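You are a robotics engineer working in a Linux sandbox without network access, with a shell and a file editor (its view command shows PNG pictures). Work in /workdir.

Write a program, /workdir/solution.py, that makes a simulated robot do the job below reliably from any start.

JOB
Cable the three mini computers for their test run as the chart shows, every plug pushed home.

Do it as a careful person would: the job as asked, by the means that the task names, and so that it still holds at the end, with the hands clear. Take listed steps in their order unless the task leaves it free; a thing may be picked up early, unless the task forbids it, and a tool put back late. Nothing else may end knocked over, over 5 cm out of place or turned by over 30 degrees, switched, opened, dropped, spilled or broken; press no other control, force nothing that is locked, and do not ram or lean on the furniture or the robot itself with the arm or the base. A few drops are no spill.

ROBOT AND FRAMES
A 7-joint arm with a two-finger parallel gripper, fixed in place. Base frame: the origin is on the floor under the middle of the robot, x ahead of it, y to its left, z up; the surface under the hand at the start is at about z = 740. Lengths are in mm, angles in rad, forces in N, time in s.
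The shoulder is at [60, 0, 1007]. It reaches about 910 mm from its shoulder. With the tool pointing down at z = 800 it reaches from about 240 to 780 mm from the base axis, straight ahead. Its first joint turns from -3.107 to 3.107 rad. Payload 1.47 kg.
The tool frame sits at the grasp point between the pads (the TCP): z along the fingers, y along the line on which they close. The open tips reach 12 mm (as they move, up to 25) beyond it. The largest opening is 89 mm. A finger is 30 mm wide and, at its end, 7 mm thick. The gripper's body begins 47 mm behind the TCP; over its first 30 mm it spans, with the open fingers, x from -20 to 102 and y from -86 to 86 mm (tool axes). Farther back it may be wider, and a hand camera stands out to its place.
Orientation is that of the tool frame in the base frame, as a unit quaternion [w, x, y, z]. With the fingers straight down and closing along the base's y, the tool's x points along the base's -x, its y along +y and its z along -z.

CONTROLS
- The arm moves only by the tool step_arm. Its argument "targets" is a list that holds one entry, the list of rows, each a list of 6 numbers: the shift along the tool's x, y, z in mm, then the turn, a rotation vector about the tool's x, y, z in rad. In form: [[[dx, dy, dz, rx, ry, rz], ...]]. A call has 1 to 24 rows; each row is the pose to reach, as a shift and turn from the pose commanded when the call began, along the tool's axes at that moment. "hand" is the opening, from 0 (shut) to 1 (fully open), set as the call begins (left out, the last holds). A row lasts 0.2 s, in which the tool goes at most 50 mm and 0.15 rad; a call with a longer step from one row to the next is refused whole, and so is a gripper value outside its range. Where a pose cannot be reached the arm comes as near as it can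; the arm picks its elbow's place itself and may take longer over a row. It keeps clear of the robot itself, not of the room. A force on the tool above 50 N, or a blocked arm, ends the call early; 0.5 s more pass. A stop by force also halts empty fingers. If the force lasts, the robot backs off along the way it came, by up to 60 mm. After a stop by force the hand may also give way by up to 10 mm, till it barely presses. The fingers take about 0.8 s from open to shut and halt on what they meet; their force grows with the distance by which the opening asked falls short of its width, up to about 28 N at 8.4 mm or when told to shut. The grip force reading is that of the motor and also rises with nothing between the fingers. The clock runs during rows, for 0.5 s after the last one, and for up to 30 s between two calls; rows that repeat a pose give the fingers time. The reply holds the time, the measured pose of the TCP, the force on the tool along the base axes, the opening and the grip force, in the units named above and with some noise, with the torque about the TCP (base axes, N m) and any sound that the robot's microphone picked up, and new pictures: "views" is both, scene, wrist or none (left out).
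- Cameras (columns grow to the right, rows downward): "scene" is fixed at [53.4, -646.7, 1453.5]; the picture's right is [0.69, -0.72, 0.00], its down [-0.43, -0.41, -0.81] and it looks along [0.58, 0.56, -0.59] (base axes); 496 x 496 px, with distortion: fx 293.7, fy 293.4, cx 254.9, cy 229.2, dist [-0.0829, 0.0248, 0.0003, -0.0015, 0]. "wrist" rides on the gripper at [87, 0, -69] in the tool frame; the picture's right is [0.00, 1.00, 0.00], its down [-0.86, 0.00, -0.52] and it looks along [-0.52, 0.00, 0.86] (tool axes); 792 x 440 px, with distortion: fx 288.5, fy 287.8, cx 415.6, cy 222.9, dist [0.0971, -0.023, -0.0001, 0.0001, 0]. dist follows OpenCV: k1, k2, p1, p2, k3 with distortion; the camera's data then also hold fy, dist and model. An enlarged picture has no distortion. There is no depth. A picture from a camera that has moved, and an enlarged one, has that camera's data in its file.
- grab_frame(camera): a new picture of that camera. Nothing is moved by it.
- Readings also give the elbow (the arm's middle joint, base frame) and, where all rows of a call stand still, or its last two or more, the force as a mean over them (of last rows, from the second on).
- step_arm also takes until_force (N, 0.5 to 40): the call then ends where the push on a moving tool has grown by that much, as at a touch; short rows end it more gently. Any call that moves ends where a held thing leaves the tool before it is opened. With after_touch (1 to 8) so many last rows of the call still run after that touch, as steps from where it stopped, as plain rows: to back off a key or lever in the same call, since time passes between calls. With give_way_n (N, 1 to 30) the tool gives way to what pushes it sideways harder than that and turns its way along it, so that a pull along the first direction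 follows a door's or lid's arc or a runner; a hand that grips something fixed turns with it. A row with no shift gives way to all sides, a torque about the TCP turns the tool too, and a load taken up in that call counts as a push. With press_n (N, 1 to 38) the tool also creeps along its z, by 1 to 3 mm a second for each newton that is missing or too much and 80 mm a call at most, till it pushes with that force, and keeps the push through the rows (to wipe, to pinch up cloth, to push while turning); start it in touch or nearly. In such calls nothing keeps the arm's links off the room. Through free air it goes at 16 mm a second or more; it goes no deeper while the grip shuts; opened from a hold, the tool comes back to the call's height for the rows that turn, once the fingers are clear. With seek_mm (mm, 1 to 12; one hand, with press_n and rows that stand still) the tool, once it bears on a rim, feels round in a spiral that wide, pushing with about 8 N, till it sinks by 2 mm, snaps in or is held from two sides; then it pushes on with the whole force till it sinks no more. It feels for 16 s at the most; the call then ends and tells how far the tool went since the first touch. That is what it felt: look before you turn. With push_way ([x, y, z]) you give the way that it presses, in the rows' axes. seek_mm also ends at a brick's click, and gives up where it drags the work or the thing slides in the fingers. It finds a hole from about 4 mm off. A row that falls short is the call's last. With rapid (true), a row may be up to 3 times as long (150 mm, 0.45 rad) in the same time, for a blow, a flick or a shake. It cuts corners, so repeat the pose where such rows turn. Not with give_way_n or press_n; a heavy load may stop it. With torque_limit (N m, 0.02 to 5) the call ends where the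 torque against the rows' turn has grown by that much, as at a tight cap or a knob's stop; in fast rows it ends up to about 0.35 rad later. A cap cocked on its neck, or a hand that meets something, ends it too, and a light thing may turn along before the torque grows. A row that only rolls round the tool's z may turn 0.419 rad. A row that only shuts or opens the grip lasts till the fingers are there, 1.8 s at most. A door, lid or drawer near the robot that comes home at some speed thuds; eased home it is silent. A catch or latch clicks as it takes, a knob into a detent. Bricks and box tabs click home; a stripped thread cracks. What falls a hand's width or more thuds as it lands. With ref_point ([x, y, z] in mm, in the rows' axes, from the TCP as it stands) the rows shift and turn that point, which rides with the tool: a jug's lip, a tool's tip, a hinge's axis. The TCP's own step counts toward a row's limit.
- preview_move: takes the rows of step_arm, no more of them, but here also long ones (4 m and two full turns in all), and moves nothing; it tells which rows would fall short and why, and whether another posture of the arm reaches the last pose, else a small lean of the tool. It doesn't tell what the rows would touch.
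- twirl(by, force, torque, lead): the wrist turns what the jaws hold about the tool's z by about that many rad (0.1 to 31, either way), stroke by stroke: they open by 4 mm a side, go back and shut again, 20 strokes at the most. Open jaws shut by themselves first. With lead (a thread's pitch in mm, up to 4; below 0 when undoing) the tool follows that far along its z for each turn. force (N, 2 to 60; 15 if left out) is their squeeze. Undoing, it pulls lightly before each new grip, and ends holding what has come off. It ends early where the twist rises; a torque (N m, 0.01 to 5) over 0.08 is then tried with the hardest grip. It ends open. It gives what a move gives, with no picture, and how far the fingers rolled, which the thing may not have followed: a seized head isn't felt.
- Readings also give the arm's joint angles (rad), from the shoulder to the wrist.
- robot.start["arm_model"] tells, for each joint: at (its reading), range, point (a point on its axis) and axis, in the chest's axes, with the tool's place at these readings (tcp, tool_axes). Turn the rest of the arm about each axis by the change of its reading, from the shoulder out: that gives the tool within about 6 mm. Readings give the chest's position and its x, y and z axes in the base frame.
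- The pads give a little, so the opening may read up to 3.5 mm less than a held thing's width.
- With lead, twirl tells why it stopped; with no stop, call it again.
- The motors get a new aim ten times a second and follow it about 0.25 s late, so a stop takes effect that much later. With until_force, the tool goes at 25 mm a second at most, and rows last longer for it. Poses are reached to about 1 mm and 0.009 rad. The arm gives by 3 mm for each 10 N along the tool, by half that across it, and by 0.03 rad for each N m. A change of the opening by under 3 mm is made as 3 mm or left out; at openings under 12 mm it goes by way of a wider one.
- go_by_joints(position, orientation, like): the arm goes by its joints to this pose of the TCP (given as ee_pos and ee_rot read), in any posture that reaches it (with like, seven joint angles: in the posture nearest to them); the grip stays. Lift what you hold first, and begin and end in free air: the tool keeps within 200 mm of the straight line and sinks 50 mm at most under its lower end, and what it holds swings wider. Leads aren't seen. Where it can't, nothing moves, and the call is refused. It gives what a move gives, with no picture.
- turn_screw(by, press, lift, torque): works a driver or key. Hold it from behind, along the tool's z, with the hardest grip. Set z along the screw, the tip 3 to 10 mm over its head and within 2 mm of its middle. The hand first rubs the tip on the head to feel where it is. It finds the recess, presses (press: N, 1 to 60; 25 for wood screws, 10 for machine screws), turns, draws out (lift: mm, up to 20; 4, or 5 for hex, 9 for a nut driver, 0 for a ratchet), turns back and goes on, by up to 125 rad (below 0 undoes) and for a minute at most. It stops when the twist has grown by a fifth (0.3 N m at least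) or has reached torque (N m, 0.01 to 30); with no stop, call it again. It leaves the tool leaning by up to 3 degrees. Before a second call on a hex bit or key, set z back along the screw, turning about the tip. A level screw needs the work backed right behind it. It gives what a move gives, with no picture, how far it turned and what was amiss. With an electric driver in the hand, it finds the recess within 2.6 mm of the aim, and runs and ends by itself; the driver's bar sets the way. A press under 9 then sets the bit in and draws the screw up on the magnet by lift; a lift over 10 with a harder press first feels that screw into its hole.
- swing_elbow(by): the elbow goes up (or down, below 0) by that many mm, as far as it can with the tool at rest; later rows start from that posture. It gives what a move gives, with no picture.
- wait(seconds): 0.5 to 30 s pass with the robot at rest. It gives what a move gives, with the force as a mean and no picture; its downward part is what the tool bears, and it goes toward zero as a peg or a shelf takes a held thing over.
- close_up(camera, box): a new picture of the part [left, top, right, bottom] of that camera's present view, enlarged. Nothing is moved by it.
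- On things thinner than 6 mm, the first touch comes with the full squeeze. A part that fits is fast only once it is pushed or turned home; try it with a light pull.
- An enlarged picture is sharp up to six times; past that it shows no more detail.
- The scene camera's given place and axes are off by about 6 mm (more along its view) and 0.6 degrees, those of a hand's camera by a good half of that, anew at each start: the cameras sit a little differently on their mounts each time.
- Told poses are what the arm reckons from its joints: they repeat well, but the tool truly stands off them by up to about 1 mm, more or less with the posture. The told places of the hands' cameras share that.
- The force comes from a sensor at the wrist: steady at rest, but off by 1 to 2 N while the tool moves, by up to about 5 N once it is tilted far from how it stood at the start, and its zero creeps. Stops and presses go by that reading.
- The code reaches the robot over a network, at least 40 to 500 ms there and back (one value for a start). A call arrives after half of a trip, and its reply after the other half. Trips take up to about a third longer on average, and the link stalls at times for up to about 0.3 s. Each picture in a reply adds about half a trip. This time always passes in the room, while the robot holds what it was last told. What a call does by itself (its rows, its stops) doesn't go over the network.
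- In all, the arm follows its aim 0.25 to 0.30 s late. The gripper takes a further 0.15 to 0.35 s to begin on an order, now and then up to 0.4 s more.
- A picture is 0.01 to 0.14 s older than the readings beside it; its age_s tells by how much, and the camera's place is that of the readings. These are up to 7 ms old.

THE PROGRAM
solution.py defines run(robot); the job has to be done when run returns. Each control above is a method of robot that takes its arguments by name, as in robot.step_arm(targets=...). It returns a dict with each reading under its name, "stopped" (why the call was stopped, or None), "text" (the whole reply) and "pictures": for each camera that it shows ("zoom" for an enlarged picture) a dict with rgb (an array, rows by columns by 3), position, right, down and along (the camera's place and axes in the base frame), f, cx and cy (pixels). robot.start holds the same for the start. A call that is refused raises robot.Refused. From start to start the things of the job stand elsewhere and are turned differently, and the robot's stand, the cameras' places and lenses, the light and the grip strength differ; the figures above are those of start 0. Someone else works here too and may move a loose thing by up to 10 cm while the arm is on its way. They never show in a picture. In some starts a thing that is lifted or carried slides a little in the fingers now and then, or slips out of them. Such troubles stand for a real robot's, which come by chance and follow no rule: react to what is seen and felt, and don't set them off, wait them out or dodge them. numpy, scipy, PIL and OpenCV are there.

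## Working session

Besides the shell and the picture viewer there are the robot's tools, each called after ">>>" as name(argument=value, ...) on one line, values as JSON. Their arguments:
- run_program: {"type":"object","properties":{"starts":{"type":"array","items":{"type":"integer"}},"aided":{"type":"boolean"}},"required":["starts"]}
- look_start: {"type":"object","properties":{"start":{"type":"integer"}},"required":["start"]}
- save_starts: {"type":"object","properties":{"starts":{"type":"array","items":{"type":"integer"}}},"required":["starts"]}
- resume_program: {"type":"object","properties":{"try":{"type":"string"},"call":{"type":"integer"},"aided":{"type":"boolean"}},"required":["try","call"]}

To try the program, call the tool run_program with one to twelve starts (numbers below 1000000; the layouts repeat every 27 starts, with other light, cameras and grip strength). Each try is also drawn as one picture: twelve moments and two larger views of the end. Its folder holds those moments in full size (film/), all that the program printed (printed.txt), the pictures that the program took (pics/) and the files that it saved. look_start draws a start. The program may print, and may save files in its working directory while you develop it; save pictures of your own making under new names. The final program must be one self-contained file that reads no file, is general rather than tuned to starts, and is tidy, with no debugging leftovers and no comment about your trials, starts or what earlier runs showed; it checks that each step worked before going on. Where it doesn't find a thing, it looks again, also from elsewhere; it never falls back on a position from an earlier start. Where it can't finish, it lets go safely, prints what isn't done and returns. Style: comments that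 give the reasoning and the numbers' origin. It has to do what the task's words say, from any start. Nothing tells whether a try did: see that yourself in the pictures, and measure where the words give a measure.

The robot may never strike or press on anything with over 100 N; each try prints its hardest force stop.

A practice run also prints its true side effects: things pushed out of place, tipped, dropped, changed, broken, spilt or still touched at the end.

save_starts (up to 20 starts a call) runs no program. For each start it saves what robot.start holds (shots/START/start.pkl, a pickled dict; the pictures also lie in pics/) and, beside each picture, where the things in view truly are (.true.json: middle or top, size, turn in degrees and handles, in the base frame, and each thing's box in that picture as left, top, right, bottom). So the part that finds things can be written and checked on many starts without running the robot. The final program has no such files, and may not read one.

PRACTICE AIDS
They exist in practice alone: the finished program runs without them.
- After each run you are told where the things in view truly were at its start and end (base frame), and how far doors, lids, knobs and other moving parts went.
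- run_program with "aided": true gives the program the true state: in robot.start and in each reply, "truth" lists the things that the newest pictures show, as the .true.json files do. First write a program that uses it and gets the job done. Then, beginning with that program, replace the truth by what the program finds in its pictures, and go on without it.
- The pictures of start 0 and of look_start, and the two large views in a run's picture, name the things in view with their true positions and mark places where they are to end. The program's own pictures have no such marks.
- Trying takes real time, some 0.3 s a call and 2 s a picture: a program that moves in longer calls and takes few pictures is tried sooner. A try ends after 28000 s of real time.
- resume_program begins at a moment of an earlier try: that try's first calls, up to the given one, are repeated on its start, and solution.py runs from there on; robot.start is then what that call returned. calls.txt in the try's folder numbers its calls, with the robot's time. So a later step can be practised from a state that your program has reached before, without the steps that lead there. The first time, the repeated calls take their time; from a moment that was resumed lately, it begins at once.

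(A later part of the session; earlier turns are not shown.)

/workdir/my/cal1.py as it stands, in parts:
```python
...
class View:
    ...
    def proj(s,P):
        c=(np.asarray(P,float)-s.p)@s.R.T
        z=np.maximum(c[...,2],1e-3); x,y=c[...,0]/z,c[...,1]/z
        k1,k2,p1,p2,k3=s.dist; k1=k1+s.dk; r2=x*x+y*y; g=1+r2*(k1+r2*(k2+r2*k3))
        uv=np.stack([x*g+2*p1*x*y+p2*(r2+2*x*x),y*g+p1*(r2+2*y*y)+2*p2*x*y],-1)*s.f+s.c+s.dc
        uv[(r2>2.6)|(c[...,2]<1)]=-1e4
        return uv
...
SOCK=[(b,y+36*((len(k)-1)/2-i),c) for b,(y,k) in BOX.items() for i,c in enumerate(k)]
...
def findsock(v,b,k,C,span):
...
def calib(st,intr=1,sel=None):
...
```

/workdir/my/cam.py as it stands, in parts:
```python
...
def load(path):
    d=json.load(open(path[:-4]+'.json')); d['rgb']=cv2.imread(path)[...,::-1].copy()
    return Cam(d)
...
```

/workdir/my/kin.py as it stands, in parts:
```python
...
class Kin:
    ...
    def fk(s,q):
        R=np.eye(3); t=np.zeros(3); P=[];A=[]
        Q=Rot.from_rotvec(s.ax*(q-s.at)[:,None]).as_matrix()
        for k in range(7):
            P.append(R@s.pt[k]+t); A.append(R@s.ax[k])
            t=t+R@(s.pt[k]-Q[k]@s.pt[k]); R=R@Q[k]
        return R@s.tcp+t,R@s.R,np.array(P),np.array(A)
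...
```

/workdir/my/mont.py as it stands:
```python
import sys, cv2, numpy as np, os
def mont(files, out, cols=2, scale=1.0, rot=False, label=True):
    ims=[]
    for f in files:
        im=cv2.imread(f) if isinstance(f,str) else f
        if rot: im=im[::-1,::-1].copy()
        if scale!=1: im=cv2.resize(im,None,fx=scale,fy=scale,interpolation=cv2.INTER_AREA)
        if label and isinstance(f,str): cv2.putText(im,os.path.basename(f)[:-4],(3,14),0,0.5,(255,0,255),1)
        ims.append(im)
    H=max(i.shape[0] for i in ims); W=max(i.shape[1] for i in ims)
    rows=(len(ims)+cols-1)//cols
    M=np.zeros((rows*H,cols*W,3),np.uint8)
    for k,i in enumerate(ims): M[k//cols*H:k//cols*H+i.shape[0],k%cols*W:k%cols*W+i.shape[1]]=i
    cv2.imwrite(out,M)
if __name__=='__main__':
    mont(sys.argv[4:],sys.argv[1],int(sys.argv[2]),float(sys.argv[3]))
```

```bash
cd /workdir/my
cat > src/a_head.py <<'E'
"""Cable three mini computers as their test chart shows.

All lengths are in mm and all places in the robot's base frame.  The sockets
face the robot along -x; "left" is +y.
"""
import itertools
from collections import namedtuple

import cv2
import numpy as np
from scipy import ndimage
from scipy.optimize import least_squares, linear_sum_assignment
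from scipy.spatial.transform import Rotation

# ---------------------------------------------------------------- the equipment

# Catalogue sizes: body width and height, nose length, half size of the socket's mouth.
Kind = namedtuple("Kind", "width height nose mouth")
NET = Kind(15.0, 13.0, 12.0, (6.5, 4.6))
VIDEO = Kind(21.0, 12.0, 8.0, (7.7, 2.9))
POWER = Kind(12.0, 12.0, 8.0, (3.4, 3.4))
BODY = 28.0          # length of every plug's body
BOOT = 12.0          # the tapered sleeve behind the body
CORD_RADIUS = 2.25

# Pixel classes.  A lead is known by its colour.
UNKNOWN, BENCH, YELLOW, RED, GREEN, BLUE, BLACK = range(7)
COLOURS = (YELLOW, RED, GREEN, BLUE, BLACK)
KIND = {YELLOW: VIDEO, RED: NET, GREEN: NET, BLUE: NET, BLACK: POWER}

# The boxes on the rail: their middles, measured along the rail from the green
# computer, and their sockets from left to right.
COMPUTER = (("NET", NET), ("VIDEO", VIDEO), ("12V", POWER))
BOXES = {
    "MONITOR": (367.3, (("VIDEO", VIDEO),)),
    "NETWORK": (254.3, (("1", NET), ("2", NET), ("3", NET))),
    "RED": (127.1, COMPUTER),
    "GREEN": (0.0, COMPUTER),
    "BLUE": (-127.1, COMPUTER),
    "HUB": (-258.1, (("A", POWER), ("B", POWER), ("C", POWER))),
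}
PITCH = 36.0         # from socket to socket within a box
SOCKET_HEIGHT = 47.0  # above the bench
BOX_BOTTOM, BOX_TOP = -22.0, 27.0   # from the sockets' height

Socket = namedtuple("Socket", "box along kind")
SOCKETS = {f"{box} {label}": Socket(box, middle + PITCH * ((len(row) - 1) / 2 - i), kind)
           for box, (middle, row) in BOXES.items() for i, (label, kind) in enumerate(row)}

# The chart on the wall, each line with its left socket first.
Link = namedtuple("Link", "colour left right")
CHART = (
    Link(YELLOW, "MONITOR VIDEO", "GREEN VIDEO"),
    Link(RED, "NETWORK 1", "RED NET"),
    Link(GREEN, "NETWORK 2", "GREEN NET"),
    Link(BLUE, "NETWORK 3", "BLUE NET"),
    Link(BLACK, "RED 12V", "HUB A"),
    Link(BLACK, "GREEN 12V", "HUB B"),
    Link(BLACK, "BLUE 12V", "HUB C"),
)


# ---------------------------------------------------------------- geometry

def unit(v):
    return v / (np.linalg.norm(v, axis=-1, keepdims=True) + 1e-12)


def wrap(angle):
    return (angle + np.pi) % (2 * np.pi) - np.pi


def heading(yaw):
    return np.stack([np.cos(yaw), np.sin(yaw), np.zeros_like(yaw)], -1)


def frame(yaw, pitch=0.0, roll=0.0):
    """Axes (columns) of a thing that points along yaw with its nose up by pitch."""
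    return Rotation.from_euler("ZYX", [yaw, -pitch, roll]).as_matrix()


def tool_frame(yaw=0.0, tilt=0.0, roll=0.0):
    """Fingers down and tilted forward, with the camera behind them."""
    return frame(yaw, tilt, roll) @ np.diag([-1.0, 1.0, -1.0])


def pose_of(reply):
    w, x, y, z = reply["ee_rot"]
    return np.array(reply["ee_pos"], float), Rotation.from_quat([x, y, z, w]).as_matrix()


def lattice(*axes):
    return np.stack(np.meshgrid(*axes, indexing="ij"), -1)


E
cat > src/b_view.py <<'E'
# ---------------------------------------------------------------- pictures

# What the wide-open fingers hide, as (y, z) in the tool's plane x = 0, with a margin.
FINGER_OUTLINE = ((51, 34), (68, 34), (70, -12), (110, -50), (0, -50), (0, -26), (35, -26), (35, 3))


class View:
    """One picture of the wrist camera, freed of distortion."""

    def __init__(self, reply, mount, camera="wrist"):
        picture = reply["pictures"][camera]
        self.tcp, self.tool = pose_of(reply)
        self.told_position = np.array(picture["position"], float)
        self.told_axes = Rotation.from_matrix([picture[k] for k in ("right", "down", "along")]).as_matrix()
        # The told centre counts from a pixel's corner, OpenCV from its middle.
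        self.K = np.array([[picture["f"], 0, picture["cx"] - 0.5],
                           [0, picture.get("fy", picture["f"]), picture["cy"] - 0.5], [0, 0, 1]])
        rgb = np.ascontiguousarray(picture["rgb"])
        self.size = rgb.shape[1::-1]
        u, v = cv2.initUndistortRectifyMap(self.K, np.array(picture.get("dist", [0.0] * 5), float),
                                           None, self.K, self.size, cv2.CV_32FC1)
        self.rgb = cv2.remap(rgb, u, v, cv2.INTER_CUBIC, borderMode=cv2.BORDER_REPLICATE)
        self.inside = (u > 1) & (u < self.size[0] - 2) & (v > 1) & (v < self.size[1] - 2)
        self.labels = None
        self.remount(mount)

    def remount(self, mount):
        """mount: how the camera truly sits, as a shift and a turn in the tool's axes."""
        turn = self.tool @ Rotation.from_rotvec(mount[3:]).as_matrix() @ self.tool.T
        self.position = self.told_position + self.tool @ mount[:3]
        self.matrix = self.K @ self.told_axes @ turn.T

    def project(self, points):
        h = (points - self.position) @ self.matrix.T
        return h[..., :2] / np.maximum(h[..., 2:], 1e-3)

    def rays(self, pixels):
        pixels = np.asarray(pixels, float)
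        return np.concatenate([pixels, np.ones_like(pixels[..., :1])], -1) @ np.linalg.inv(self.matrix).T

    def at_height(self, pixels, z):
        rays = self.rays(pixels)
        return self.position + rays * (z - self.position[2]) / np.minimum(rays[..., 2:], -1e-3)

    def sample(self, image, points, interpolation=cv2.INTER_LINEAR):
        """The image's values at a two-dimensional array of points in space."""
        return cv2.remap(image, self.project(points).astype(np.float32), None, interpolation)

    def unhidden(self):
        """Pixels that show the room and not the open fingers."""
        mask = self.inside.astype(np.uint8)
        for side in (1, -1):
            outline = np.array([(0, side * y, z) for y, z in FINGER_OUTLINE]) @ self.tool.T + self.tcp
            cv2.fillPoly(mask, [self.project(outline).round().astype(np.int32)], 0)
        return mask > 0

    def label(self, rail):
        """Class each pixel as bench or as a lead's colour, judging by the bench around it."""
        pixels = lattice(np.arange(self.size[1]), np.arange(self.size[0]))[..., ::-1]
        ground = self.at_height(pixels, rail.bench)
        # Farther than 450 mm a cord is under three pixels wide.
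        usable = (self.unhidden() & (np.linalg.norm(ground - self.position, axis=-1) < 450)
                  & (ground[..., 0] < rail.face(ground[..., 1]) - rail.FOOT))
        self.labels = np.zeros(usable.shape, np.uint8)
        on_bench = usable & (ground[..., 0] > rail.face(0) - rail.DEPTH)
        if on_bench.sum() < 1000:
            return self
        image = cv2.GaussianBlur(self.rgb.astype(np.float32), (0, 0), 0.5) + 1
        # The bench's tint comes from pixels that aren't clipped: under hard light, its shadows.
        bench = image[on_bench][::3]
        bench = bench[(bench.max(1) < 250) & (bench.min(1) > 0.6 * np.median(bench.min(1)))]
        if len(bench) > 10:
            image /= np.median(bench / bench[:, 1:2], 0)
        light = cv2.morphologyEx(cv2.GaussianBlur(image.min(-1), (0, 0), 2), cv2.MORPH_CLOSE, np.ones((61, 61)))
        image /= cv2.GaussianBlur(light, (0, 0), 6)[..., None]
        r, g, b = cv2.split(image)
        hue, saturation, _ = cv2.split(cv2.cvtColor(image, cv2.COLOR_RGB2HSV))
        coloured = (saturation > 0.33) & (saturation * image.max(-1) > 0.13)
        by_hue = np.array([RED, YELLOW, GREEN, BLUE, RED], np.uint8)[np.digitize(hue, (25, 85, 180, 290))]
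        # A contact shadow can be as dark as a black lead, but it keeps the bench's
        # tint, against which black plastic is a fifth bluer.
        blueness = cv2.GaussianBlur(b / r, (0, 0), 0.8) - 1
        square = np.ones((3, 3), np.uint8)
        black = (g - 2.2 * np.minimum(blueness, 0.2) < 0.3) & (g < 0.7)
        black &= cv2.dilate(coloured.astype(np.uint8), square, iterations=2) == 0
        black = cv2.morphologyEx(black.astype(np.uint8), cv2.MORPH_OPEN, square[:2, :2]) > 0
        black = (cv2.dilate(black.astype(np.uint8), square) > 0) & (g < 0.7) & (g - 2.2 * blueness < 0.55)
        self.labels[:] = np.where(coloured, by_hue, np.where(black, BLACK, BENCH)) * usable
        return self


E
cat > src/c_rail.py <<'E'
# ---------------------------------------------------------------- the rail

FACE_STEP = 0.5      # mm per pixel in straightened pictures of the boxes' faces


def face_grid(half_y, half_z):
    z, y = np.meshgrid(np.arange(-half_z, half_z + 0.01, FACE_STEP),
                       np.arange(-half_y, half_y + 0.01, FACE_STEP), indexing="ij")
    return y, z


def mouth_distance(kind, y, z):
    """Signed distance from the rim of a socket."""
    if kind is POWER:
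        return np.hypot(y, z) - kind.mouth[0]
    return np.maximum(abs(y) - kind.mouth[0], abs(z) - kind.mouth[1])


def match_face(view, centre, distance, span, rim_only):
    """Find sockets (given as distances from their rims) near centre: (likeness, place)."""
    half_z, half_y = (np.array(distance.shape) - 1) * FACE_STEP / 2
    ends = centre + np.outer((-1, 1), (0, half_y - 4, 0))
    rays = ends - view.position
    # Range squared over depth is the blur across the face: beyond 650 over two mm per pixel.
    if (np.sum(rays ** 2, 1) > 650 * rays[:, 0]).any():
        return 0.0, centre
    if not view.sample(view.inside.astype(np.uint8), ends[None]).all():
        return 0.0, centre
    y, z = face_grid(half_y + span, half_z + span)
    image = view.sample(view.rgb, centre + np.stack([0 * y, y, z], -1)).max(-1).astype(np.float32)
    if rim_only:     # on the dark boxes only the bright rim stands out
        model = np.exp(-(distance / 0.8) ** 2 / 2).astype(np.float32)
        image = cv2.GaussianBlur(image, (0, 0), 0.7)
        model, image = (a - cv2.GaussianBlur(a, (0, 0), 3) for a in (model, image))
    else:
        model = cv2.GaussianBlur(np.clip(distance / FACE_STEP + 0.5, 0, 1).astype(np.float32), (0, 0), 1.5)
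    score = cv2.matchTemplate(image, model, cv2.TM_CCOEFF_NORMED)
    j, i = np.unravel_index(score.argmax(), score.shape)
    if not (0 < j < score.shape[0] - 1 and 0 < i < score.shape[1] - 1):
        return 0.0, centre
    shift = [k + 0.5 * (a - c) / (a - 2 * b + c - 1e-9)
             for k, (a, b, c) in ((i, score[j, i - 1:i + 2]), (j, score[j - 1:j + 2, i]))]
    return score[j, i], centre + np.r_[0, np.array(shift) * FACE_STEP - span]


class Rail:
    """Where the row of boxes stands, and the bench under it."""
    FOOT = 12.0      # the rail's black foot stands out by less than this
    DEPTH = 405.0    # from the sockets to the bench's front edge

    def __init__(self, x, y, bench):
        # Middle of the green computer's sockets, the rail's slopes in x and z, each box's own shift.
        self.state = np.r_[x, y, bench + SOCKET_HEIGHT, np.zeros(2 + len(BOXES))]
        self.bench = bench

    @classmethod
    def find(cls, view, bench):
        """A first guess from the lower edge of the green computer, the largest green patch."""
        hue, saturation, _ = cv2.split(cv2.cvtColor(view.rgb, cv2.COLOR_RGB2HSV))
        green = ((hue > 45) & (hue < 85) & (saturation > 90) & view.unhidden()).astype(np.uint8)
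        count, patches, stats, _ = cv2.connectedComponentsWithStats(
            cv2.morphologyEx(green, cv2.MORPH_OPEN, np.ones((7, 7), np.uint8)))
        for k in 1 + np.argsort(-stats[1:count, cv2.CC_STAT_AREA])[:3]:
            points = view.at_height(np.argwhere(patches == k)[:, ::-1], bench + SOCKET_HEIGHT + BOX_BOTTOM)
            x = np.percentile(points[:, 0], 1)
            edge = points[points[:, 0] < x + 15, 1]
            if 85 < np.ptp(edge) < 150:      # the box is 116 wide
                return cls(x, (edge.min() + edge.max()) / 2, bench)
        return None

    def place(self, box, along):
        x, y, z, slope_x, slope_z = self.state[:5]
        shift = self.state[5 + list(BOXES).index(box)]
        return np.array([x + slope_x * along, y + along + shift, z + slope_z * along])

    def socket(self, name):
        return self.place(*SOCKETS[name][:2])

    def face(self, y):
        return self.state[0] + self.state[3] * (y - self.state[1])

    def sight_socket(self, view, name, span):
        """Where this view shows the socket on the face, or None."""
        box, _, kind = SOCKETS[name]
        dark = box in ("MONITOR", "NETWORK")
        likeness, place = match_face(view, self.socket(name), mouth_distance(kind, *face_grid(11, 8)), span, dark)
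        return place if likeness > (0.45 if dark else 0.7) else None

    def sight_box(self, view, box, span):
        middle, row = BOXES[box]
        y, z = face_grid(50, 9)
        distance = np.min([mouth_distance(kind, y - PITCH * (1 - i), z) for i, (_, kind) in enumerate(row)], 0)
        likeness, place = match_face(view, self.place(box, middle), distance, span, False)
        return place if likeness > 0.55 else None

    def adjust(self, sightings, mount):
        """Fit the rail and the camera's mount together to the sightings: (mount, median miss in px)."""
        # The mount is told to some 4 mm and 0.4 degrees; the boxes are clamped to the rail.
        spread = np.r_[[4] * 3, [0.008] * 3, 30, 30, 10, 0.02, 0.002, [0.7] * len(BOXES)]
        expected = np.r_[np.zeros(6), self.state[:3], np.zeros(len(self.state) - 3)]

        def misses(x):
            self.state = x[6:].copy()
            out = []
            for view, seen in sightings.items():
                view.remount(x[:6])
                out += [view.project(self.place(box, along)) - pixel for box, along, pixel in seen]
            return np.ravel(out)

        best = least_squares(lambda x: np.r_[misses(x) / 0.4, (x - expected) / spread],
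                             np.r_[mount, self.state], loss="soft_l1", x_scale=spread).x
        return best[:6], np.median(abs(misses(best)))

    def calibrate(self, views):
        """First by whole boxes, then by single sockets.  The camera's mount, or None."""
        mount = np.zeros(6)
        for span in (16, 4, 2.5):
            sightings = {}
            for view in views:
                view.remount(mount)
                if span > 10:
                    seen = [(box, BOXES[box][0], self.sight_box(view, box, span))
                            for box in ("RED", "GREEN", "BLUE", "HUB")]
                else:
                    seen = [(s.box, s.along, self.sight_socket(view, name, span)) for name, s in SOCKETS.items()]
                sightings[view] = [(box, along, view.project(p)) for box, along, p in seen if p is not None]
            if sum(len(seen) > 0 for seen in sightings.values()) < 4:
                return None
            mount, miss = self.adjust(sightings, mount)
        return mount if miss < 0.7 else None


E
cat > src/d_scene.py <<'E'
# ---------------------------------------------------------------- plugs and cords

EDGE_RADIUS = 1.5    # the rounding of a plug body's edges


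class Plug:
    """A plug's pose: the middle of its body, and axes with x toward the nose and z up."""

    def __init__(self, colour, centre, axes):
        self.colour, self.kind = colour, KIND[colour]
        self.centre, self.axes = np.array(centre, float), axes
        self.half = np.array([BODY, self.kind.width, self.kind.height]) / 2
        self.score = 0.0

    @property
    def yaw(self):
        return np.arctan2(self.axes[1, 0], self.axes[0, 0])

    @property
    def pitch(self):
        return np.arcsin(self.axes[2, 0])

    @property
    def roll(self):
        return np.arctan2(self.axes[2, 1], self.axes[2, 2])

    @property
    def tail(self):
        """Where the cord leaves the boot."""
        return self.centre - self.axes[:, 0] * (BODY / 2 + BOOT)

    def outline(self, eye):
        """Points on the plug's outline as seen from eye, and their outward normals."""
        eye = (eye - self.centre) @ self.axes
        core = self.half - EDGE_RADIUS
        points, normals = [], []
        for along, a, b in ((0, 1, 2), (1, 2, 0), (2, 0, 1)):
            for sign_a, sign_b in itertools.product((1, -1), repeat=2):
                facing_a, facing_b = sign_a * eye[a] - core[a], sign_b * eye[b] - core[b]
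                if facing_a * facing_b >= 0:     # on the outline just one of an edge's faces is seen
                    continue
                corner, normal = np.zeros(3), np.zeros(3)
                corner[[a, b]] = sign_a * core[a], sign_b * core[b]
                normal[[a, b]] = unit(np.array([sign_a * abs(facing_b), sign_b * abs(facing_a)]))
                for s in np.linspace(-0.85, 0.85, int(core[along] / 1.3)) * core[along]:
                    points.append(corner + s * np.eye(3)[along] + EDGE_RADIUS * normal)
                    normals.append(normal)
        # The boot tapers from a radius of 4.25 to 2.75.
        boot = np.array([(-BODY / 2 - s, 0, 0) for s in np.linspace(0.2, 1, 5) * BOOT])
        radius = np.linspace(3.95, 2.75, 5)[:, None]
        side = unit(np.cross((1, 0, 0), eye))
        points, normals = np.array(points), np.array(normals)
        # Leave out what the boot covers of the body's outline, and the body of the boot's.
        by_boot = (points[:, 0] < -core[0] + 0.1) & (abs(points @ side) < 5.5) & (normals[:, 0] < -0.3)
        points, normals = points[~by_boot], normals[~by_boot]
        for sign in (1, -1):
            flank = boot + sign * radius * side
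            reach = (-BODY / 2 - flank[:, :1]) / (eye - flank)[:, :1]
            behind_body = (abs(flank + reach * (eye - flank))[:, 1:] < self.half[1:] + 1).all(1)
            points = np.r_[points, flank[~behind_body]]
            normals = np.r_[normals, np.tile(sign * side, ((~behind_body).sum(), 1))]
        return points @ self.axes.T + self.centre, normals @ self.axes.T

    def edges(self, views, span):
        """Along each outline normal: what the pixels are, in steps of 0.4 mm."""
        steps = np.arange(-span, span + 0.01, 0.4)
        found = []
        for view in views:
            points, normals = self.outline(view.position)
            labels = view.sample(view.labels, points[:, None] + steps[:, None] * normals[:, None], cv2.INTER_NEAREST)
            found.append((points, normals, labels))
        return (*(np.concatenate(part) for part in zip(*found)), steps)

    def fit(self, views, bench):
        """Move the plug till its outline lies on the pictures' edges from its colour to the bench."""
        views = sorted((v for v in views if v.sample(v.labels, self.centre[None, None], cv2.INTER_NEAREST)),
                       key=lambda v: np.linalg.norm(v.position - self.centre))[:6]
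        if len(views) < 2:
            return self
        for span in (6.0, 6.0, 4.8, 4.0, 3.2, 2.8, 2.8):
            points, normals, labels, steps = self.edges(views, span)
            own, bare = labels == self.colour, labels == BENCH
            edge = own[:, :-3] & own[:, 1:-2] & bare[:, 2:-1] & bare[:, 3:]
            offsets = np.where(edge, steps[1:-2] + 0.2, np.inf)
            offset = offsets[np.arange(len(points)), abs(offsets).argmin(1)]
            seen = np.isfinite(offset)
            if seen.sum() < 15:
                return self
            offset = offset[seen]
            rows = np.c_[normals, np.cross(points - self.centre, normals)][seen]
            weight = 1 / np.sqrt(1 + (offset / (0.15 * span)) ** 2)
            # Mild priors: it lies level, and not in the bench.
            lowest = self.centre[2] - abs(self.axes[2]) @ (self.half - EDGE_RADIUS) - EDGE_RADIUS - bench
            level = heading(self.yaw)
            prior = np.array([np.r_[0, 0, 0, 8 * level], np.r_[0, 0, 0, 8 * np.cross(level, (0, 0, 1))],
                              np.r_[0, 0, 3 * (lowest < 0), 0, 0, 0]])
            wanted = -8 * wrap(4 * self.roll) / 4, -8 * self.pitch, -3 * min(lowest, 0)
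            damping = np.diag([0.5] * 3 + [5.0] * 3)
            step = np.linalg.lstsq(np.r_[rows * weight[:, None], prior, damping],
                                   np.r_[offset * weight, wanted, np.zeros(6)], rcond=None)[0]
            self.centre = self.centre + step[:3]
            self.axes = Rotation.from_rotvec(step[3:]).as_matrix() @ self.axes
        self.score = self.likeness(views)
        return self

    def likeness(self, views):
        """1 where the outline has the plug's colour inside it and the bench outside, all round."""
        _, _, labels, _ = self.edges(views, 1.2)
        inner, outer = labels[:, 0], labels[:, -1]
        agree = np.sum((inner == self.colour) & (outer == BENCH))
        touching = np.sum((inner == self.colour) & (outer > BENCH) & (outer != self.colour))
        hidden = np.sum((inner > BENCH) & (inner != self.colour))
        known = np.sum((inner != UNKNOWN) & (outer != UNKNOWN))
        return (agree + 0.8 * touching + 0.4 * hidden - 1.5 * np.sum(inner == BENCH)) / (known + 5)


class Scene:
    """The space over the bench, carved by several views into cells of each lead's colour."""
    CELL = np.array([1.5, 1.5, 3.0])
    LEVELS = 21      # up to just above the sockets

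    def __init__(self, views, rail, near, far):
        self.views, self.rail = views, rail
        self.origin = np.array([*near, rail.bench + CORD_RADIUS])
        nx, ny = np.ceil((np.array(far) - near) / self.CELL[:2]).astype(int)
        votes = np.zeros((BLACK + 1, self.LEVELS, nx, ny), np.uint8)
        for view in views:
            # A margin of one pixel keeps small errors of the camera's place from carving cords away.
            labels = np.where(view.labels == BENCH, cv2.dilate(view.labels, np.ones((2, 2), np.uint8)), view.labels)
            for level in range(self.LEVELS):
                corner = self.origin + (0, 0, level * self.CELL[2]) - view.position
                warp = view.matrix @ np.c_[(0, self.CELL[1], 0), (self.CELL[0], 0, 0), corner]
                plane = cv2.warpPerspective(labels, warp, (ny, nx), flags=cv2.INTER_NEAREST | cv2.WARP_INVERSE_MAP)
                for label in range(BENCH, BLACK + 1):
                    votes[label, level] += plane == label
        votes = votes.transpose(0, 2, 3, 1)
        most, bare = votes[YELLOW:].max(0), votes[BENCH]
        seen = votes.sum(0, dtype=np.uint8)
        solid = (most >= 2) & (most >= 5 * bare) & (2 * most >= seen)
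        self.cells = np.where(solid, YELLOW + votes[YELLOW:].argmax(0), np.where(bare > 0, BENCH, UNKNOWN))
        self.cells = self.cells.astype(np.uint8)
        self.well_seen = seen[..., 2] >= 2

    def at(self, points, cells=None):
        cells = self.cells if cells is None else cells
        index = np.rint((points - self.origin) / self.CELL).astype(int)
        index[..., 2] = np.maximum(index[..., 2], 0)
        inside = ((index >= 0) & (index < cells.shape)).all(-1)
        index[~inside] = 0
        return cells[index[..., 0], index[..., 1], index[..., 2]] * inside

    def find_plugs(self, colour):
        """Plugs are where the colour is too thick for a cord; each such place is tried all ways round."""
        kind = KIND[colour]
        thick = ndimage.uniform_filter((self.cells == colour).astype(np.float32), (7, 7, 3))
        body = lattice(np.linspace(-12, 12, 7), np.array([-1, 0, 1]) * (kind.width / 2 - 1.5), (-3, 3)).reshape(-1, 3)
        boot = lattice(np.linspace(-16, -28, 7), (-1, 1), (0,)).reshape(-1, 3)
        around = np.r_[lattice(np.linspace(-12, 12, 5), np.array([-1, 1]) * (kind.width / 2 + 3), (0,)).reshape(-1, 3),
                       lattice((-20, -24), (-6.5, 6.5), (0,)).reshape(-1, 3),
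                       lattice((19, 23), (-4.5, 4.5), (0,)).reshape(-1, 3)]
        shape = np.r_[body, boot, around]
        weights = np.r_[[1 / len(body)] * len(body), [0.4 / len(boot)] * len(boot), [-0.5 / len(around)] * len(around)]
        frames = np.array([frame(yaw) for yaw in np.arange(0, 2 * np.pi, np.pi / 12)])
        shifts = lattice(np.arange(-9, 9.1, 3), (-2, 0, 2), (-3, 0, 3)).reshape(-1, 3)
        turned = np.einsum("fij,spj->fspi", frames, shifts[:, None] + shape)
        plugs = []
        for _ in range(12):
            cell = np.array(np.unravel_index(thick.argmax(), thick.shape))
            if thick.max() < 0.6:
                break
            i, j, k = np.maximum(cell - (7, 7, 5), 0)
            thick[i:cell[0] + 8, j:cell[1] + 8, k:cell[2] + 6] = 0
            spot = self.origin + cell * self.CELL
            if any(p.score > 0.7 and np.linalg.norm(spot - p.centre) < 16 for p in plugs):
                continue
            fits = (self.at(spot + turned) == colour) @ weights
            ways = fits.max(1)
            for f in np.argsort(-ways * (ways >= ndimage.maximum_filter1d(ways, 5, mode="wrap")))[:2]:
                if ways[f] > 0.6:
                    centre = spot + frames[f] @ shifts[fits[f].argmax()]
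                    plugs.append(Plug(colour, centre, frames[f]).fit(self.views, self.rail.bench))
        kept = []
        for plug in sorted(plugs, key=lambda p: -p.score):
            if plug.score > 0.3 and all(np.linalg.norm(plug.centre - p.centre) > 13 for p in kept):
                kept.append(plug)
        return kept


E
cat > off.py <<'E'
# offline harness: execute the src files into one namespace
import glob,pickle,os,sys,time
_src=''.join(open(f).read() for f in sorted(glob.glob('/workdir/my/src/*.py')))
exec(compile(_src,'src','exec'))
np.set_printoptions(suppress=True,precision=2,linewidth=200)
S7=(10,18,23,12,3,20,25,4,22,8,13,24)
PAL=np.array([(90,90,90),(235,235,235),(0,200,230),(40,40,220),(40,170,40),(220,90,30),(0,0,0)],np.uint8)
def load7(st):
    s,log=pickle.load(open(f'/workdir/runs/007_start{st}/log.pkl','rb'))
    z=np.zeros(6); V=[View(r,z) for t,r in log if t in('over','cal')]
    rail=Rail.find(V[0],740.); g=rail.state[:2].copy(); mount=rail.calibrate(V)
    views=[View(r,mount).label(rail) for t,r in log if t=='survey']
    T=[]
    for t,r in log:
        for q in r['truth']:
            if 'plug' in q['name'] and not any(np.linalg.norm(np.array(q['centre'])-o['centre'])<5 for o in T): T.append(q)
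    return rail,mount,views,T,g
def topview(sc,k=2):
    c=sc.cells; occ=c>BENCH; top=c.shape[2]-1-occ[...,::-1].argmax(-1)
    lab=np.where(occ.any(-1),np.take_along_axis(c,top[...,None],-1)[...,0],np.where(sc.well_seen,1,0))
    im=PAL[lab].astype(float); h=np.where(occ.any(-1),top,0)[...,None]/30.
    im=(im*(1-h)+h*np.array([255,0,255])).astype(np.uint8)
    im=cv2.resize(im[::-1,::-1],None,fx=k,fy=k,interpolation=cv2.INTER_NEAREST)
    def px(p):
        p=np.asarray(p,float); i=(p[...,:2]-sc.origin[:2])/sc.CELL[:2]
        return np.stack([(c.shape[1]-0.5-i[...,1])*k,(c.shape[0]-0.5-i[...,0])*k],-1).round().astype(np.int32)
    return im,px
def drawplug(im,px,p,col=(255,0,255),txt=None):
    h=p.half; c=np.array([(1,1),(1,-1),(-1,-1),(-1,1)])*h[:2]@p.axes[:,:2].T+p.centre
    cv2.polylines(im,[px(c)],True,col,1); cv2.line(im,tuple(map(int,px(p.centre))),tuple(map(int,px(p.centre+24*p.axes[:,0]))),col,1)
    cv2.putText(im,txt or '%.2f'%p.score,tuple(map(int,px(p.centre+32*p.axes[:,0])+[-12,0])),0,0.4,col,1)
def truthplug(q):
    col={'yel':YELLOW,'red':RED,'gre':GREEN,'blu':BLUE,'bla':BLACK}[q['name'][:3]]
    a=np.radians(q['yaw']+90); c=np.array(q['centre'])+heading(a)*(12-KIND[col].nose)/2
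    return col,c,a
E
cat > t.py <<'E'
from off import *
ims=[]
for st in map(int,sys.argv[1:]):
    t0=time.time(); rail,mount,views,T,g=load7(st); t1=time.time()
    f=rail.face(0); y=rail.state[1]
    sc=Scene(views,rail,(f-420,y-470),(f,y+480)); t2=time.time()
    P=[p for c in COLOURS for p in sc.find_plugs(c)]; t3=time.time()
    print(st,'guess err',g-rail.state[:2],'n',len(P),'times',np.diff([t0,t1,t2,t3]))
    im,px=topview(sc,1.5 if len(sys.argv)>3 else 2)
    for p in P: drawplug(im,px,p)
    E=[]
    for q in T:
        col,c,a=truthplug(q); m=[p for p in P if p.colour==col and np.linalg.norm(p.centre-c)<12]
        if not m: print('  MISSED',q); continue
        p=m[0]; e=np.r_[(p.centre-c)@frame(a),np.degrees([wrap(p.yaw-a),abs(p.pitch),p.roll]),p.score]
        E.append(e)
        if abs(e[:3]).max()>2 or abs(e[3])>4 or abs(e[4]-abs(90-q['tilt']))>5 or p.score<0.6: print('  ',q['name'],e,q['tilt'],q['foot_top_z'])
    print('  mean',np.mean(E,0),'sd',np.std(E,0)); ims.append(im)
from mont import mont
mont(ims,'a.png',2)
E
python t.py 10 4 22 18 25 8
```

```text
10 guess err [-9.8  -2.67] n 2 times [2.02 0.38 2.2 ]
   yellow video plug [-0.36 -3.22  0.89 -1.09  3.46  3.43  0.36] 90 [740.0, 752.0]
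  MISSED {'name': 'yellow video plug', 'centre': [465.0, 301.0, 746.0], 'size': [21.0, 12.0, 48.0], 'yaw': -57.0, 'tilt': 90, 'foot_top_z': [740.0, 752.0]}
  MISSED {'name': 'red network plug', 'centre': [505.0, 221.0, 746.0], 'size': [15.0, 13.0, 52.0], 'yaw': -65.0, 'tilt': 90, 'foot_top_z': [740.0, 753.0]}
  MISSED {'name': 'red network plug', 'centre': [518.0, 190.0, 747.0], 'size': [15.0, 13.0, 52.0], 'yaw': -64.0, 'tilt': 90, 'foot_top_z': [740.0, 753.0]}
  MISSED {'name': 'green network plug', 'centre': [500.0, 71.0, 746.0], 'size': [15.0, 13.0, 52.0], 'yaw': -121.0, 'tilt': 90, 'foot_top_z': [740.0, 753.0]}
  MISSED {'name': 'green network plug', 'centre': [478.0, 36.0, 747.0], 'size': [15.0, 13.0, 52.0], 'yaw': -121.0, 'tilt': 90, 'foot_top_z': [740.0, 753.0]}
  MISSED {'name': 'blue network plug', 'centre': [498.0, -14.0, 746.0], 'size': [15.0, 13.0, 52.0], 'yaw': -75.0, 'tilt': 90, 'foot_top_z': [740.0, 753.0]}
  MISSED {'name': 'blue network plug', 'centre': [505.0, -58.0, 746.0], 'size': [15.0, 13.0, 52.0], 'yaw': -80.0, 'tilt': 90, 'foot_top_z': [740.0, 753.0]}
  MISSED {'name': 'black power plug', 'centre': [526.0, -114.0, 746.0], 'size': [12.0, 12.0, 48.0], 'yaw': -94.0, 'tilt': 90, 'foot_top_z': [740.0, 752.0]}
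  MISSED {'name': 'black power plug', 'centre': [526.0, -153.0, 746.0], 'size': [12.0, 12.0, 48.0], 'yaw': -96.0, 'tilt': 90, 'foot_top_z': [740.0, 752.0]}
  mean [-0.36 -3.22  0.89 -1.09  3.46  3.43  0.36] sd [0. 0. 0. 0. 0. 0. 0.]
4 guess err [0.41 4.82] n 14 times [1.91 0.39 1.46]
   green network plug [-0.78  0.19 -0.26  0.3   0.16 -4.15  0.58] 88 [740.0, 754.0]
   green network plug [-1.5   0.93  1.55  2.12  5.08  0.27  0.3 ] 90 [740.0, 753.0]
   black power plug [-1.03  0.88  0.35 -0.45  4.09 -1.61  0.56] 90 [740.0, 752.0]
   black power plug [-1.68  0.7   0.42  0.23  3.36  4.99  0.59] 90 [740.0, 752.0]
  mean [-1.14  0.76  0.35  0.15  2.25 -0.06  0.74] sd [0.39 0.39 0.53 0.71 1.6  2.41 0.21]
22 guess err [4.39 2.12] n 11 times [1.83 0.31 1.45]
   yellow video plug [-2.47 -1.34  0.28  0.01  2.85 -3.16  0.89] 90 [740.0, 752.0]
   yellow video plug [-1.94 -1.47  0.64 -0.99  5.11 -2.74  0.76] 90 [740.0, 752.0]
   red network plug [-2.5  -1.29  1.02 -0.21  4.8   0.21  0.74] 90 [740.0, 753.0]
   red network plug [-2.19 -1.35 -0.15  0.62  1.71 -4.22  0.76] 89 [740.0, 754.0]
  MISSED {'name': 'green network plug', 'centre': [622.0, 116.0, 746.0], 'size': [15.0, 13.0, 52.0], 'yaw': -121.0, 'tilt': 90, 'foot_top_z': [740.0, 753.0]}
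  MISSED {'name': 'green network plug', 'centre': [602.0, 78.0, 746.0], 'size': [15.0, 13.0, 52.0], 'yaw': -115.0, 'tilt': 90, 'foot_top_z': [740.0, 753.0]}
   black power plug [-2.22 -0.2   0.22  0.9   3.71  3.97  0.78] 90 [740.0, 752.0]
   black power plug [-2.14 -0.08 -0.33  0.47  2.13  1.56  0.77] 90 [740.0, 752.0]
  mean [-2.05 -1.03  0.34  0.07  2.94 -0.44  0.81] sd [0.41 0.52 0.41 0.55 1.36 2.58 0.06]
18 guess err [ 5.9 -1.4] n 6 times [1.59 0.3  2.07]
  MISSED {'name': 'red network plug', 'centre': [497.0, 73.0, 746.0], 'size': [15.0, 13.0, 52.0], 'yaw': -75.0, 'tilt': 90, 'foot_top_z': [740.0, 753.0]}
   red network plug [-1.59 -0.33 -0.27  0.58  0.28  6.42  0.51] 88 [740.0, 754.0]
  MISSED {'name': 'green network plug', 'centre': [625.0, -9.0, 746.0], 'size': [15.0, 13.0, 52.0], 'yaw': -98.0, 'tilt': 90, 'foot_top_z': [740.0, 753.0]}
  MISSED {'name': 'green network plug', 'centre': [619.0, -50.0, 746.0], 'size': [15.0, 13.0, 52.0], 'yaw': -98.0, 'tilt': 90, 'foot_top_z': [740.0, 753.0]}
   blue network plug [-1.07 -1.56  1.06 -0.24  4.59 -2.43  0.53] 90 [740.0, 753.0]
   blue network plug [-0.69 -1.2   1.15 -0.18  5.25 -4.6   0.45] 90 [740.0, 753.0]
  MISSED {'name': 'black power plug', 'centre': [619.0, -251.0, 746.0], 'size': [12.0, 12.0, 48.0], 'yaw': -80.0, 'tilt': 90, 'foot_top_z': [740.0, 752.0]}
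  MISSED {'name': 'black power plug', 'centre': [627.0, -293.0, 746.0], 'size': [12.0, 12.0, 48.0], 'yaw': -80.0, 'tilt': 90, 'foot_top_z': [740.0, 752.0]}
  mean [-1.07 -0.77  0.66  0.11  3.32 -2.49  0.57] sd [0.3  0.6  0.53 0.54 1.71 5.21 0.09]
25 guess err [-8.61 -1.13] n 14 times [1.78 0.34 1.71]
   yellow video plug [-2.29  1.51  0.36 -0.1   1.05  0.98  0.98] 90 [740.0, 752.0]
   green network plug [-1.96  1.22 -0.24  0.47  0.58  3.2   0.37] 89 [740.0, 754.0]
   green network plug [-2.39  0.21  1.41 -0.62  2.25 -4.77  0.5 ] 90 [740.0, 753.0]
   black power plug [-1.71  1.43  1.22 -1.42  7.46  5.    0.34] 88 [740.0, 753.0]
   black power plug [-2.51  1.11  0.43  0.08  2.62  4.92  0.63] 90 [740.0, 752.0]
  mean [-1.93  1.06  0.63 -0.17  2.35  2.4   0.73] sd [0.31 0.39 0.57 0.5  1.73 3.12 0.23]
8 guess err [-8.57 -3.69] n 14 times [1.92 0.38 1.38]
   green network plug [-1.42  0.84  0.73 -0.03  1.   -5.23  0.47] 90 [740.0, 753.0]
   green network plug [-0.68  0.34  0.79  0.07  2.44  6.62  0.34] 90 [740.0, 753.0]
  mean [-0.6   0.32  0.38  0.03  2.42  2.05  0.79] sd [0.38 0.4  0.38 0.27 0.73 2.98 0.18]
```

View /workdir/my/a.png

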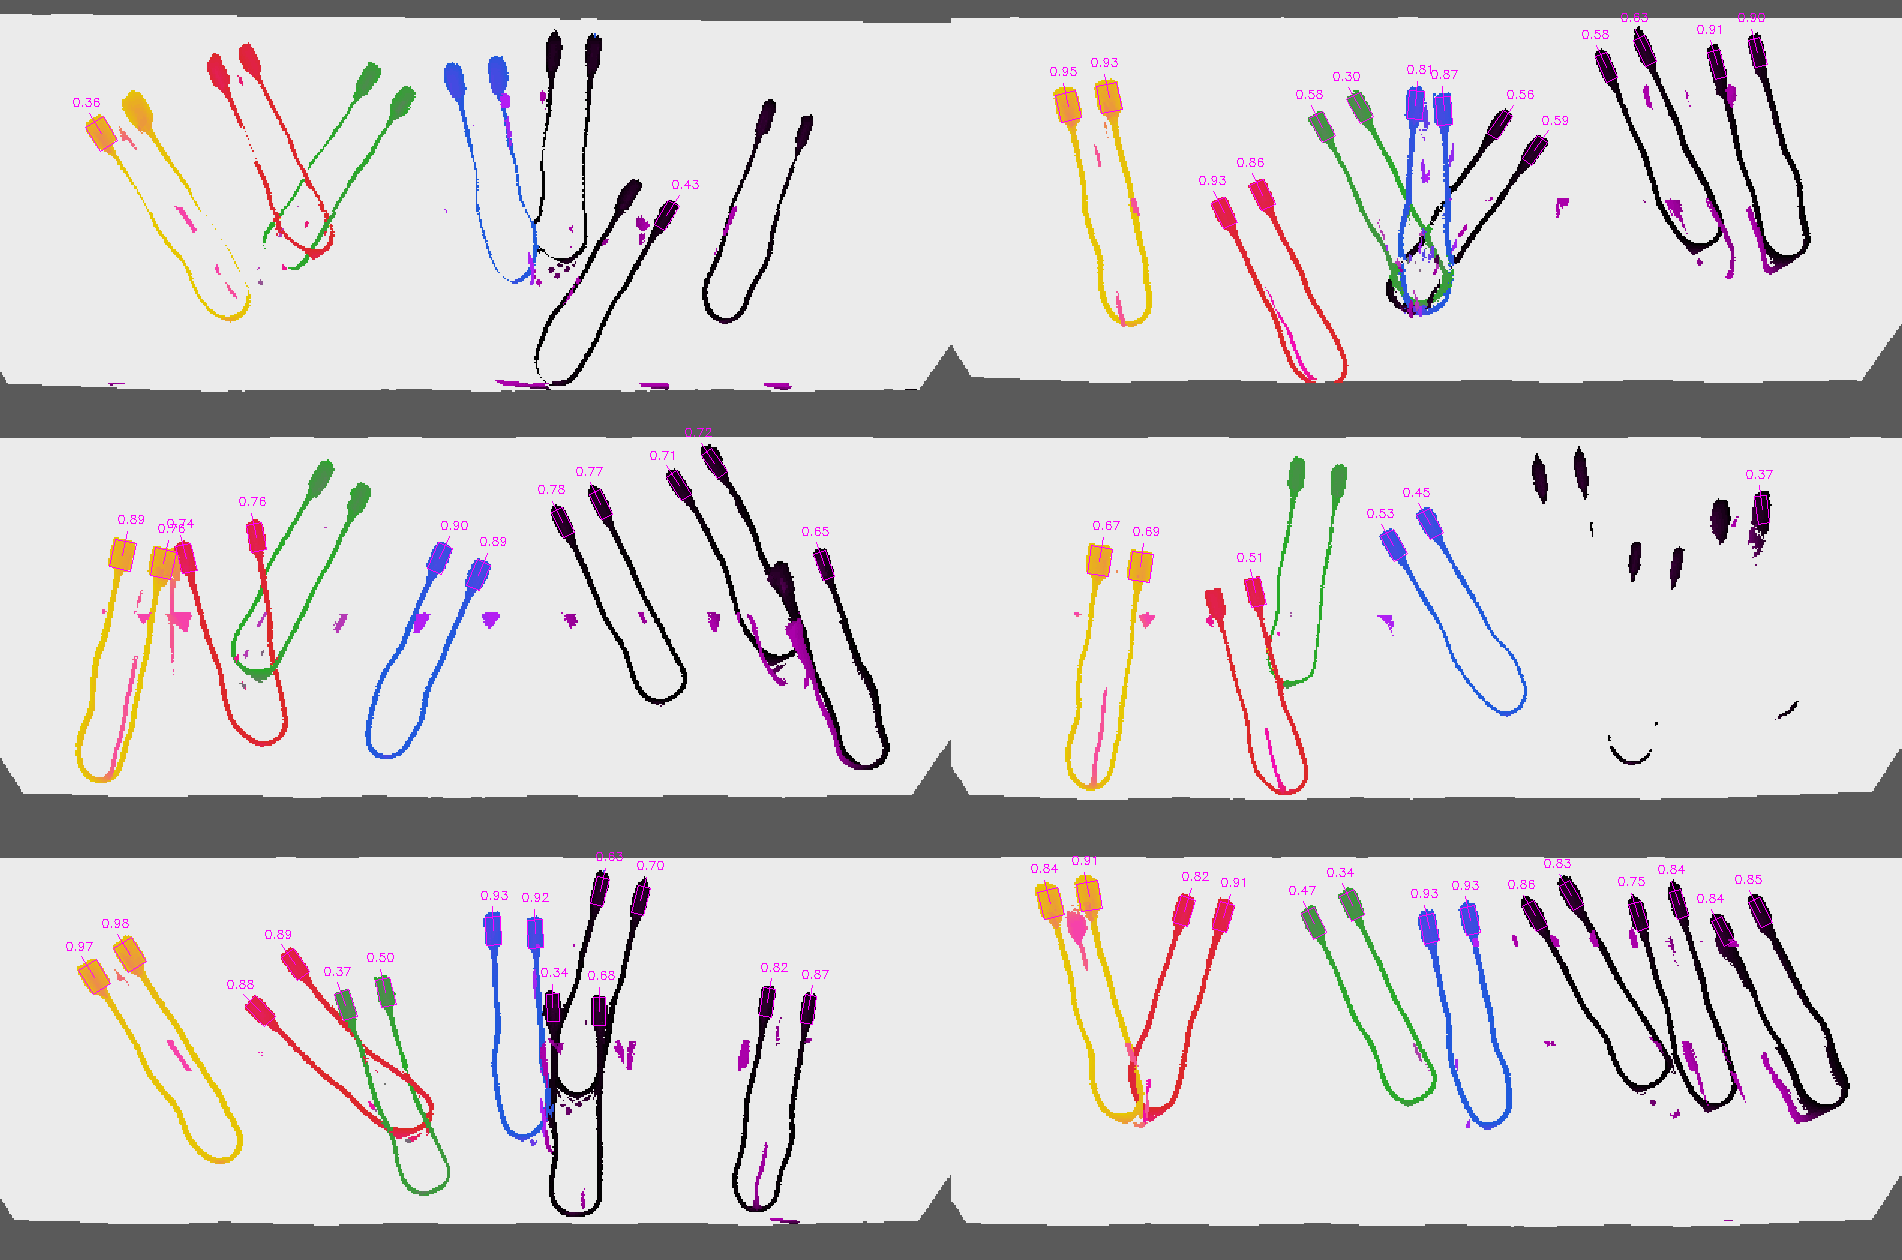

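```bash
cd /workdir/my; cat > t2.py <<'E'
from cal1 import *
from kin import Kin
np.set_printoptions(suppress=True,precision=2,linewidth=200)
import warnings; warnings.simplefilter('ignore')
for st in (10,13,4,18,25,22):
    x,e,sd,obs,n1,e1,log,V=calib(st,0)
    s,_=pickle.load(open(f'../runs/007_start{st}/log.pkl','rb')); K=Kin(s)
    L=[r for t,r in log if t in('over','cal','survey')]; V=[View(r) for r in L]
    for v in V: v.c=v.c-0.5
    G=[K.fk(np.array(r['joint angles'])) for r in L]
    base=[(v.p0.copy(),v.R0.copy(),v.T.copy()) for v in V]
    def setv(i,x,mode):
        v=V[i]; t,T,P,A=G[i]; dq=x[21:28].copy()
        tau=np.einsum('ij,ij->i',A,np.cross(t-P,[0,0,-1.]))/500
        if mode>=2: dq=dq+x[28:35]*tau
        w=dq@A; p0,R0,T0=base[i]; d=dq@np.cross(A,p0-P); Q=Rot.from_rotvec(w).as_matrix()
        v.p0=p0+d; v.R0=R0@Q.T; v.T=Q@T0; v.mount(x[:10])
    out=[]
    for mode in (0,1,2):
        sig=np.r_[[4]*3,[.01]*3,[1e-7]*4,30,30,10,.02,2,2,2,.01,2,2,.003,[.004 if mode else 1e-8]*7,[.004 if mode>1 else 1e-8]*7]
        y=np.r_[x,np.zeros(14)]; y0=y.copy(); y0[:10]=0; y0[13:]=0
        for span in (5,3):
            obs=[]
            for i,v in enumerate(V):
                setv(i,y,mode)
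                for b,yy,k in SOCK:
                    C=place(y[10:],yy,b); f=findsock(v,b,k,C,span)
                    if f and f[0]>(0.5 if b in 'MN' else 0.75): obs.append((i,b,yy,v.proj(C+[0,f[1],f[2]])))
            def res(x):
                o2=[]
                for i,v in enumerate(V):
                    setv(i,x,mode); o=[o for o in obs if o[0]==i]
                    if o: o2.append((v.proj(np.array([place(x[10:],y,b) for _,b,y,_ in o]))-[a[3] for a in o]).ravel()/0.4)
                return np.concatenate(o2+[(x-y0)/sig])
            y=least_squares(res,y,loss='soft_l1',x_scale=sig).x
        e=res(y)[:-len(y)]*.4
        print(st,mode,len(obs),'rms',e.std().round(2),'t',y[:3],'rail',y[10:13],1000*y[[13,20]],'dq',1000*y[21:28] if mode else '',1000*y[28:] if mode>1 else '')
E
python t2.py
```

```text
10 0 124 rms 1.01 t [ 0.28  0.93 -6.03] rail [580.17 -43.48 785.41] [-6.11  6.46] dq  
10 1 155 rms 0.15 t [ 0.07  2.66 -6.99] rail [579.88 -43.31 787.25] [-1.87 -0.35] dq [ 0.07 -6.52 -0.24 -1.29 -0.48  2.03  0.38] 
10 2 155 rms 0.14 t [ 0.06  2.67 -7.09] rail [579.89 -43.26 787.32] [-1.87 -0.4 ] dq [ 0.15 -6.45 -0.24 -0.76 -0.48  2.01  0.36] [ 0.   -0.01 -0.07 -0.75  0.06  0.15  0.  ]
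13 0 154 rms 0.58 t [ 0.7  -1.66 -2.96] rail [578.04 -43.21 787.09] [-4.02  0.84] dq  
13 1 154 rms 0.17 t [ 0.66 -0.7  -2.23] rail [578.78 -42.71 786.81] [-1.67  0.56] dq [-0.08  2.81 -0.83 -0.46  0.6  -0.35 -0.94] 
13 2 154 rms 0.16 t [ 0.73 -0.75 -2.1 ] rail [578.79 -42.69 786.75] [-1.57  0.53] dq [ 0.07  2.87 -0.96 -0.63  0.58 -0.4  -0.74] [-0.   -0.43  0.17  0.23  1.31 -0.05  0.  ]
4 0 161 rms 0.35 t [-0.53 -3.2   4.71] rail [629.67 -41.45 787.2 ] [ 0.08 -0.27] dq  
4 1 161 rms 0.17 t [-0.25 -3.22  4.84] rail [628.99 -41.01 787.05] [0.34 0.1 ] dq [-0.05 -0.87  0.71  1.52 -0.15 -0.14  0.74] 
4 2 161 rms 0.16 t [-0.21 -3.2   4.96] rail [628.85 -41.06 786.7 ] [0.19 0.09] dq [-0.13 -0.83  0.72  2.5  -0.22 -0.76  0.58] [ 0.    0.3   0.58 -0.84 -2.94  1.73 -0.  ]
18 0 155 rms 0.3 t [ 2.34 -3.18 -0.47] rail [ 680.3  -142.94  786.96] [-0.12 -0.28] dq  
18 1 155 rms 0.24 t [ 2.44 -3.1  -0.12] rail [ 680.11 -143.11  787.08] [-1.25 -0.21] dq [ 0.01 -0.15 -0.49 -0.44 -0.93  0.52 -0.06] 
18 2 155 rms 0.23 t [ 2.46 -3.07 -0.23] rail [ 680.17 -143.11  787.46] [-1.34 -0.39] dq [-0.04 -0.03 -0.41 -0.43 -0.94  0.99 -0.09] [-0.   -0.27 -0.47 -0.4   0.7  -0.9   0.  ]
25 0 157 rms 0.3 t [-3.07  1.1  -2.56] rail [578.58   8.48 787.13] [-0.5   0.42] dq  
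25 1 158 rms 0.15 t [-2.83  1.22 -2.01] rail [579.06   8.28 787.24] [-0.4   0.24] dq [ 0.02  0.13 -0.87 -1.31 -0.42  0.18  0.07] 
25 2 158 rms 0.14 t [-2.83  1.21 -1.85] rail [579.13   8.3  787.1 ] [-0.33  0.31] dq [-0.    0.12 -0.83 -1.46 -0.4  -0.01  0.12] [ 0.   -0.04 -0.09  0.12  0.71  1.1  -0.  ]
22 0 156 rms 0.25 t [ 0.74 -3.03  5.86] rail [678.73 -42.88 786.88] [ 0.34 -0.15] dq  
22 1 156 rms 0.24 t [ 0.7  -3.04  5.8 ] rail [678.9  -42.91 786.77] [0.13 0.2 ] dq [-0.03  0.2   0.04  0.08 -0.01 -0.55 -0.06] 
22 2 156 rms 0.24 t [ 0.72 -3.06  6.02] rail [679.05 -42.93 786.64] [0.14 0.23] dq [-0.03  0.31  0.06  0.06  0.04 -0.94 -0.03] [-0.   -0.11 -0.15 -0.18  1.22  1.77  0.  ]
```

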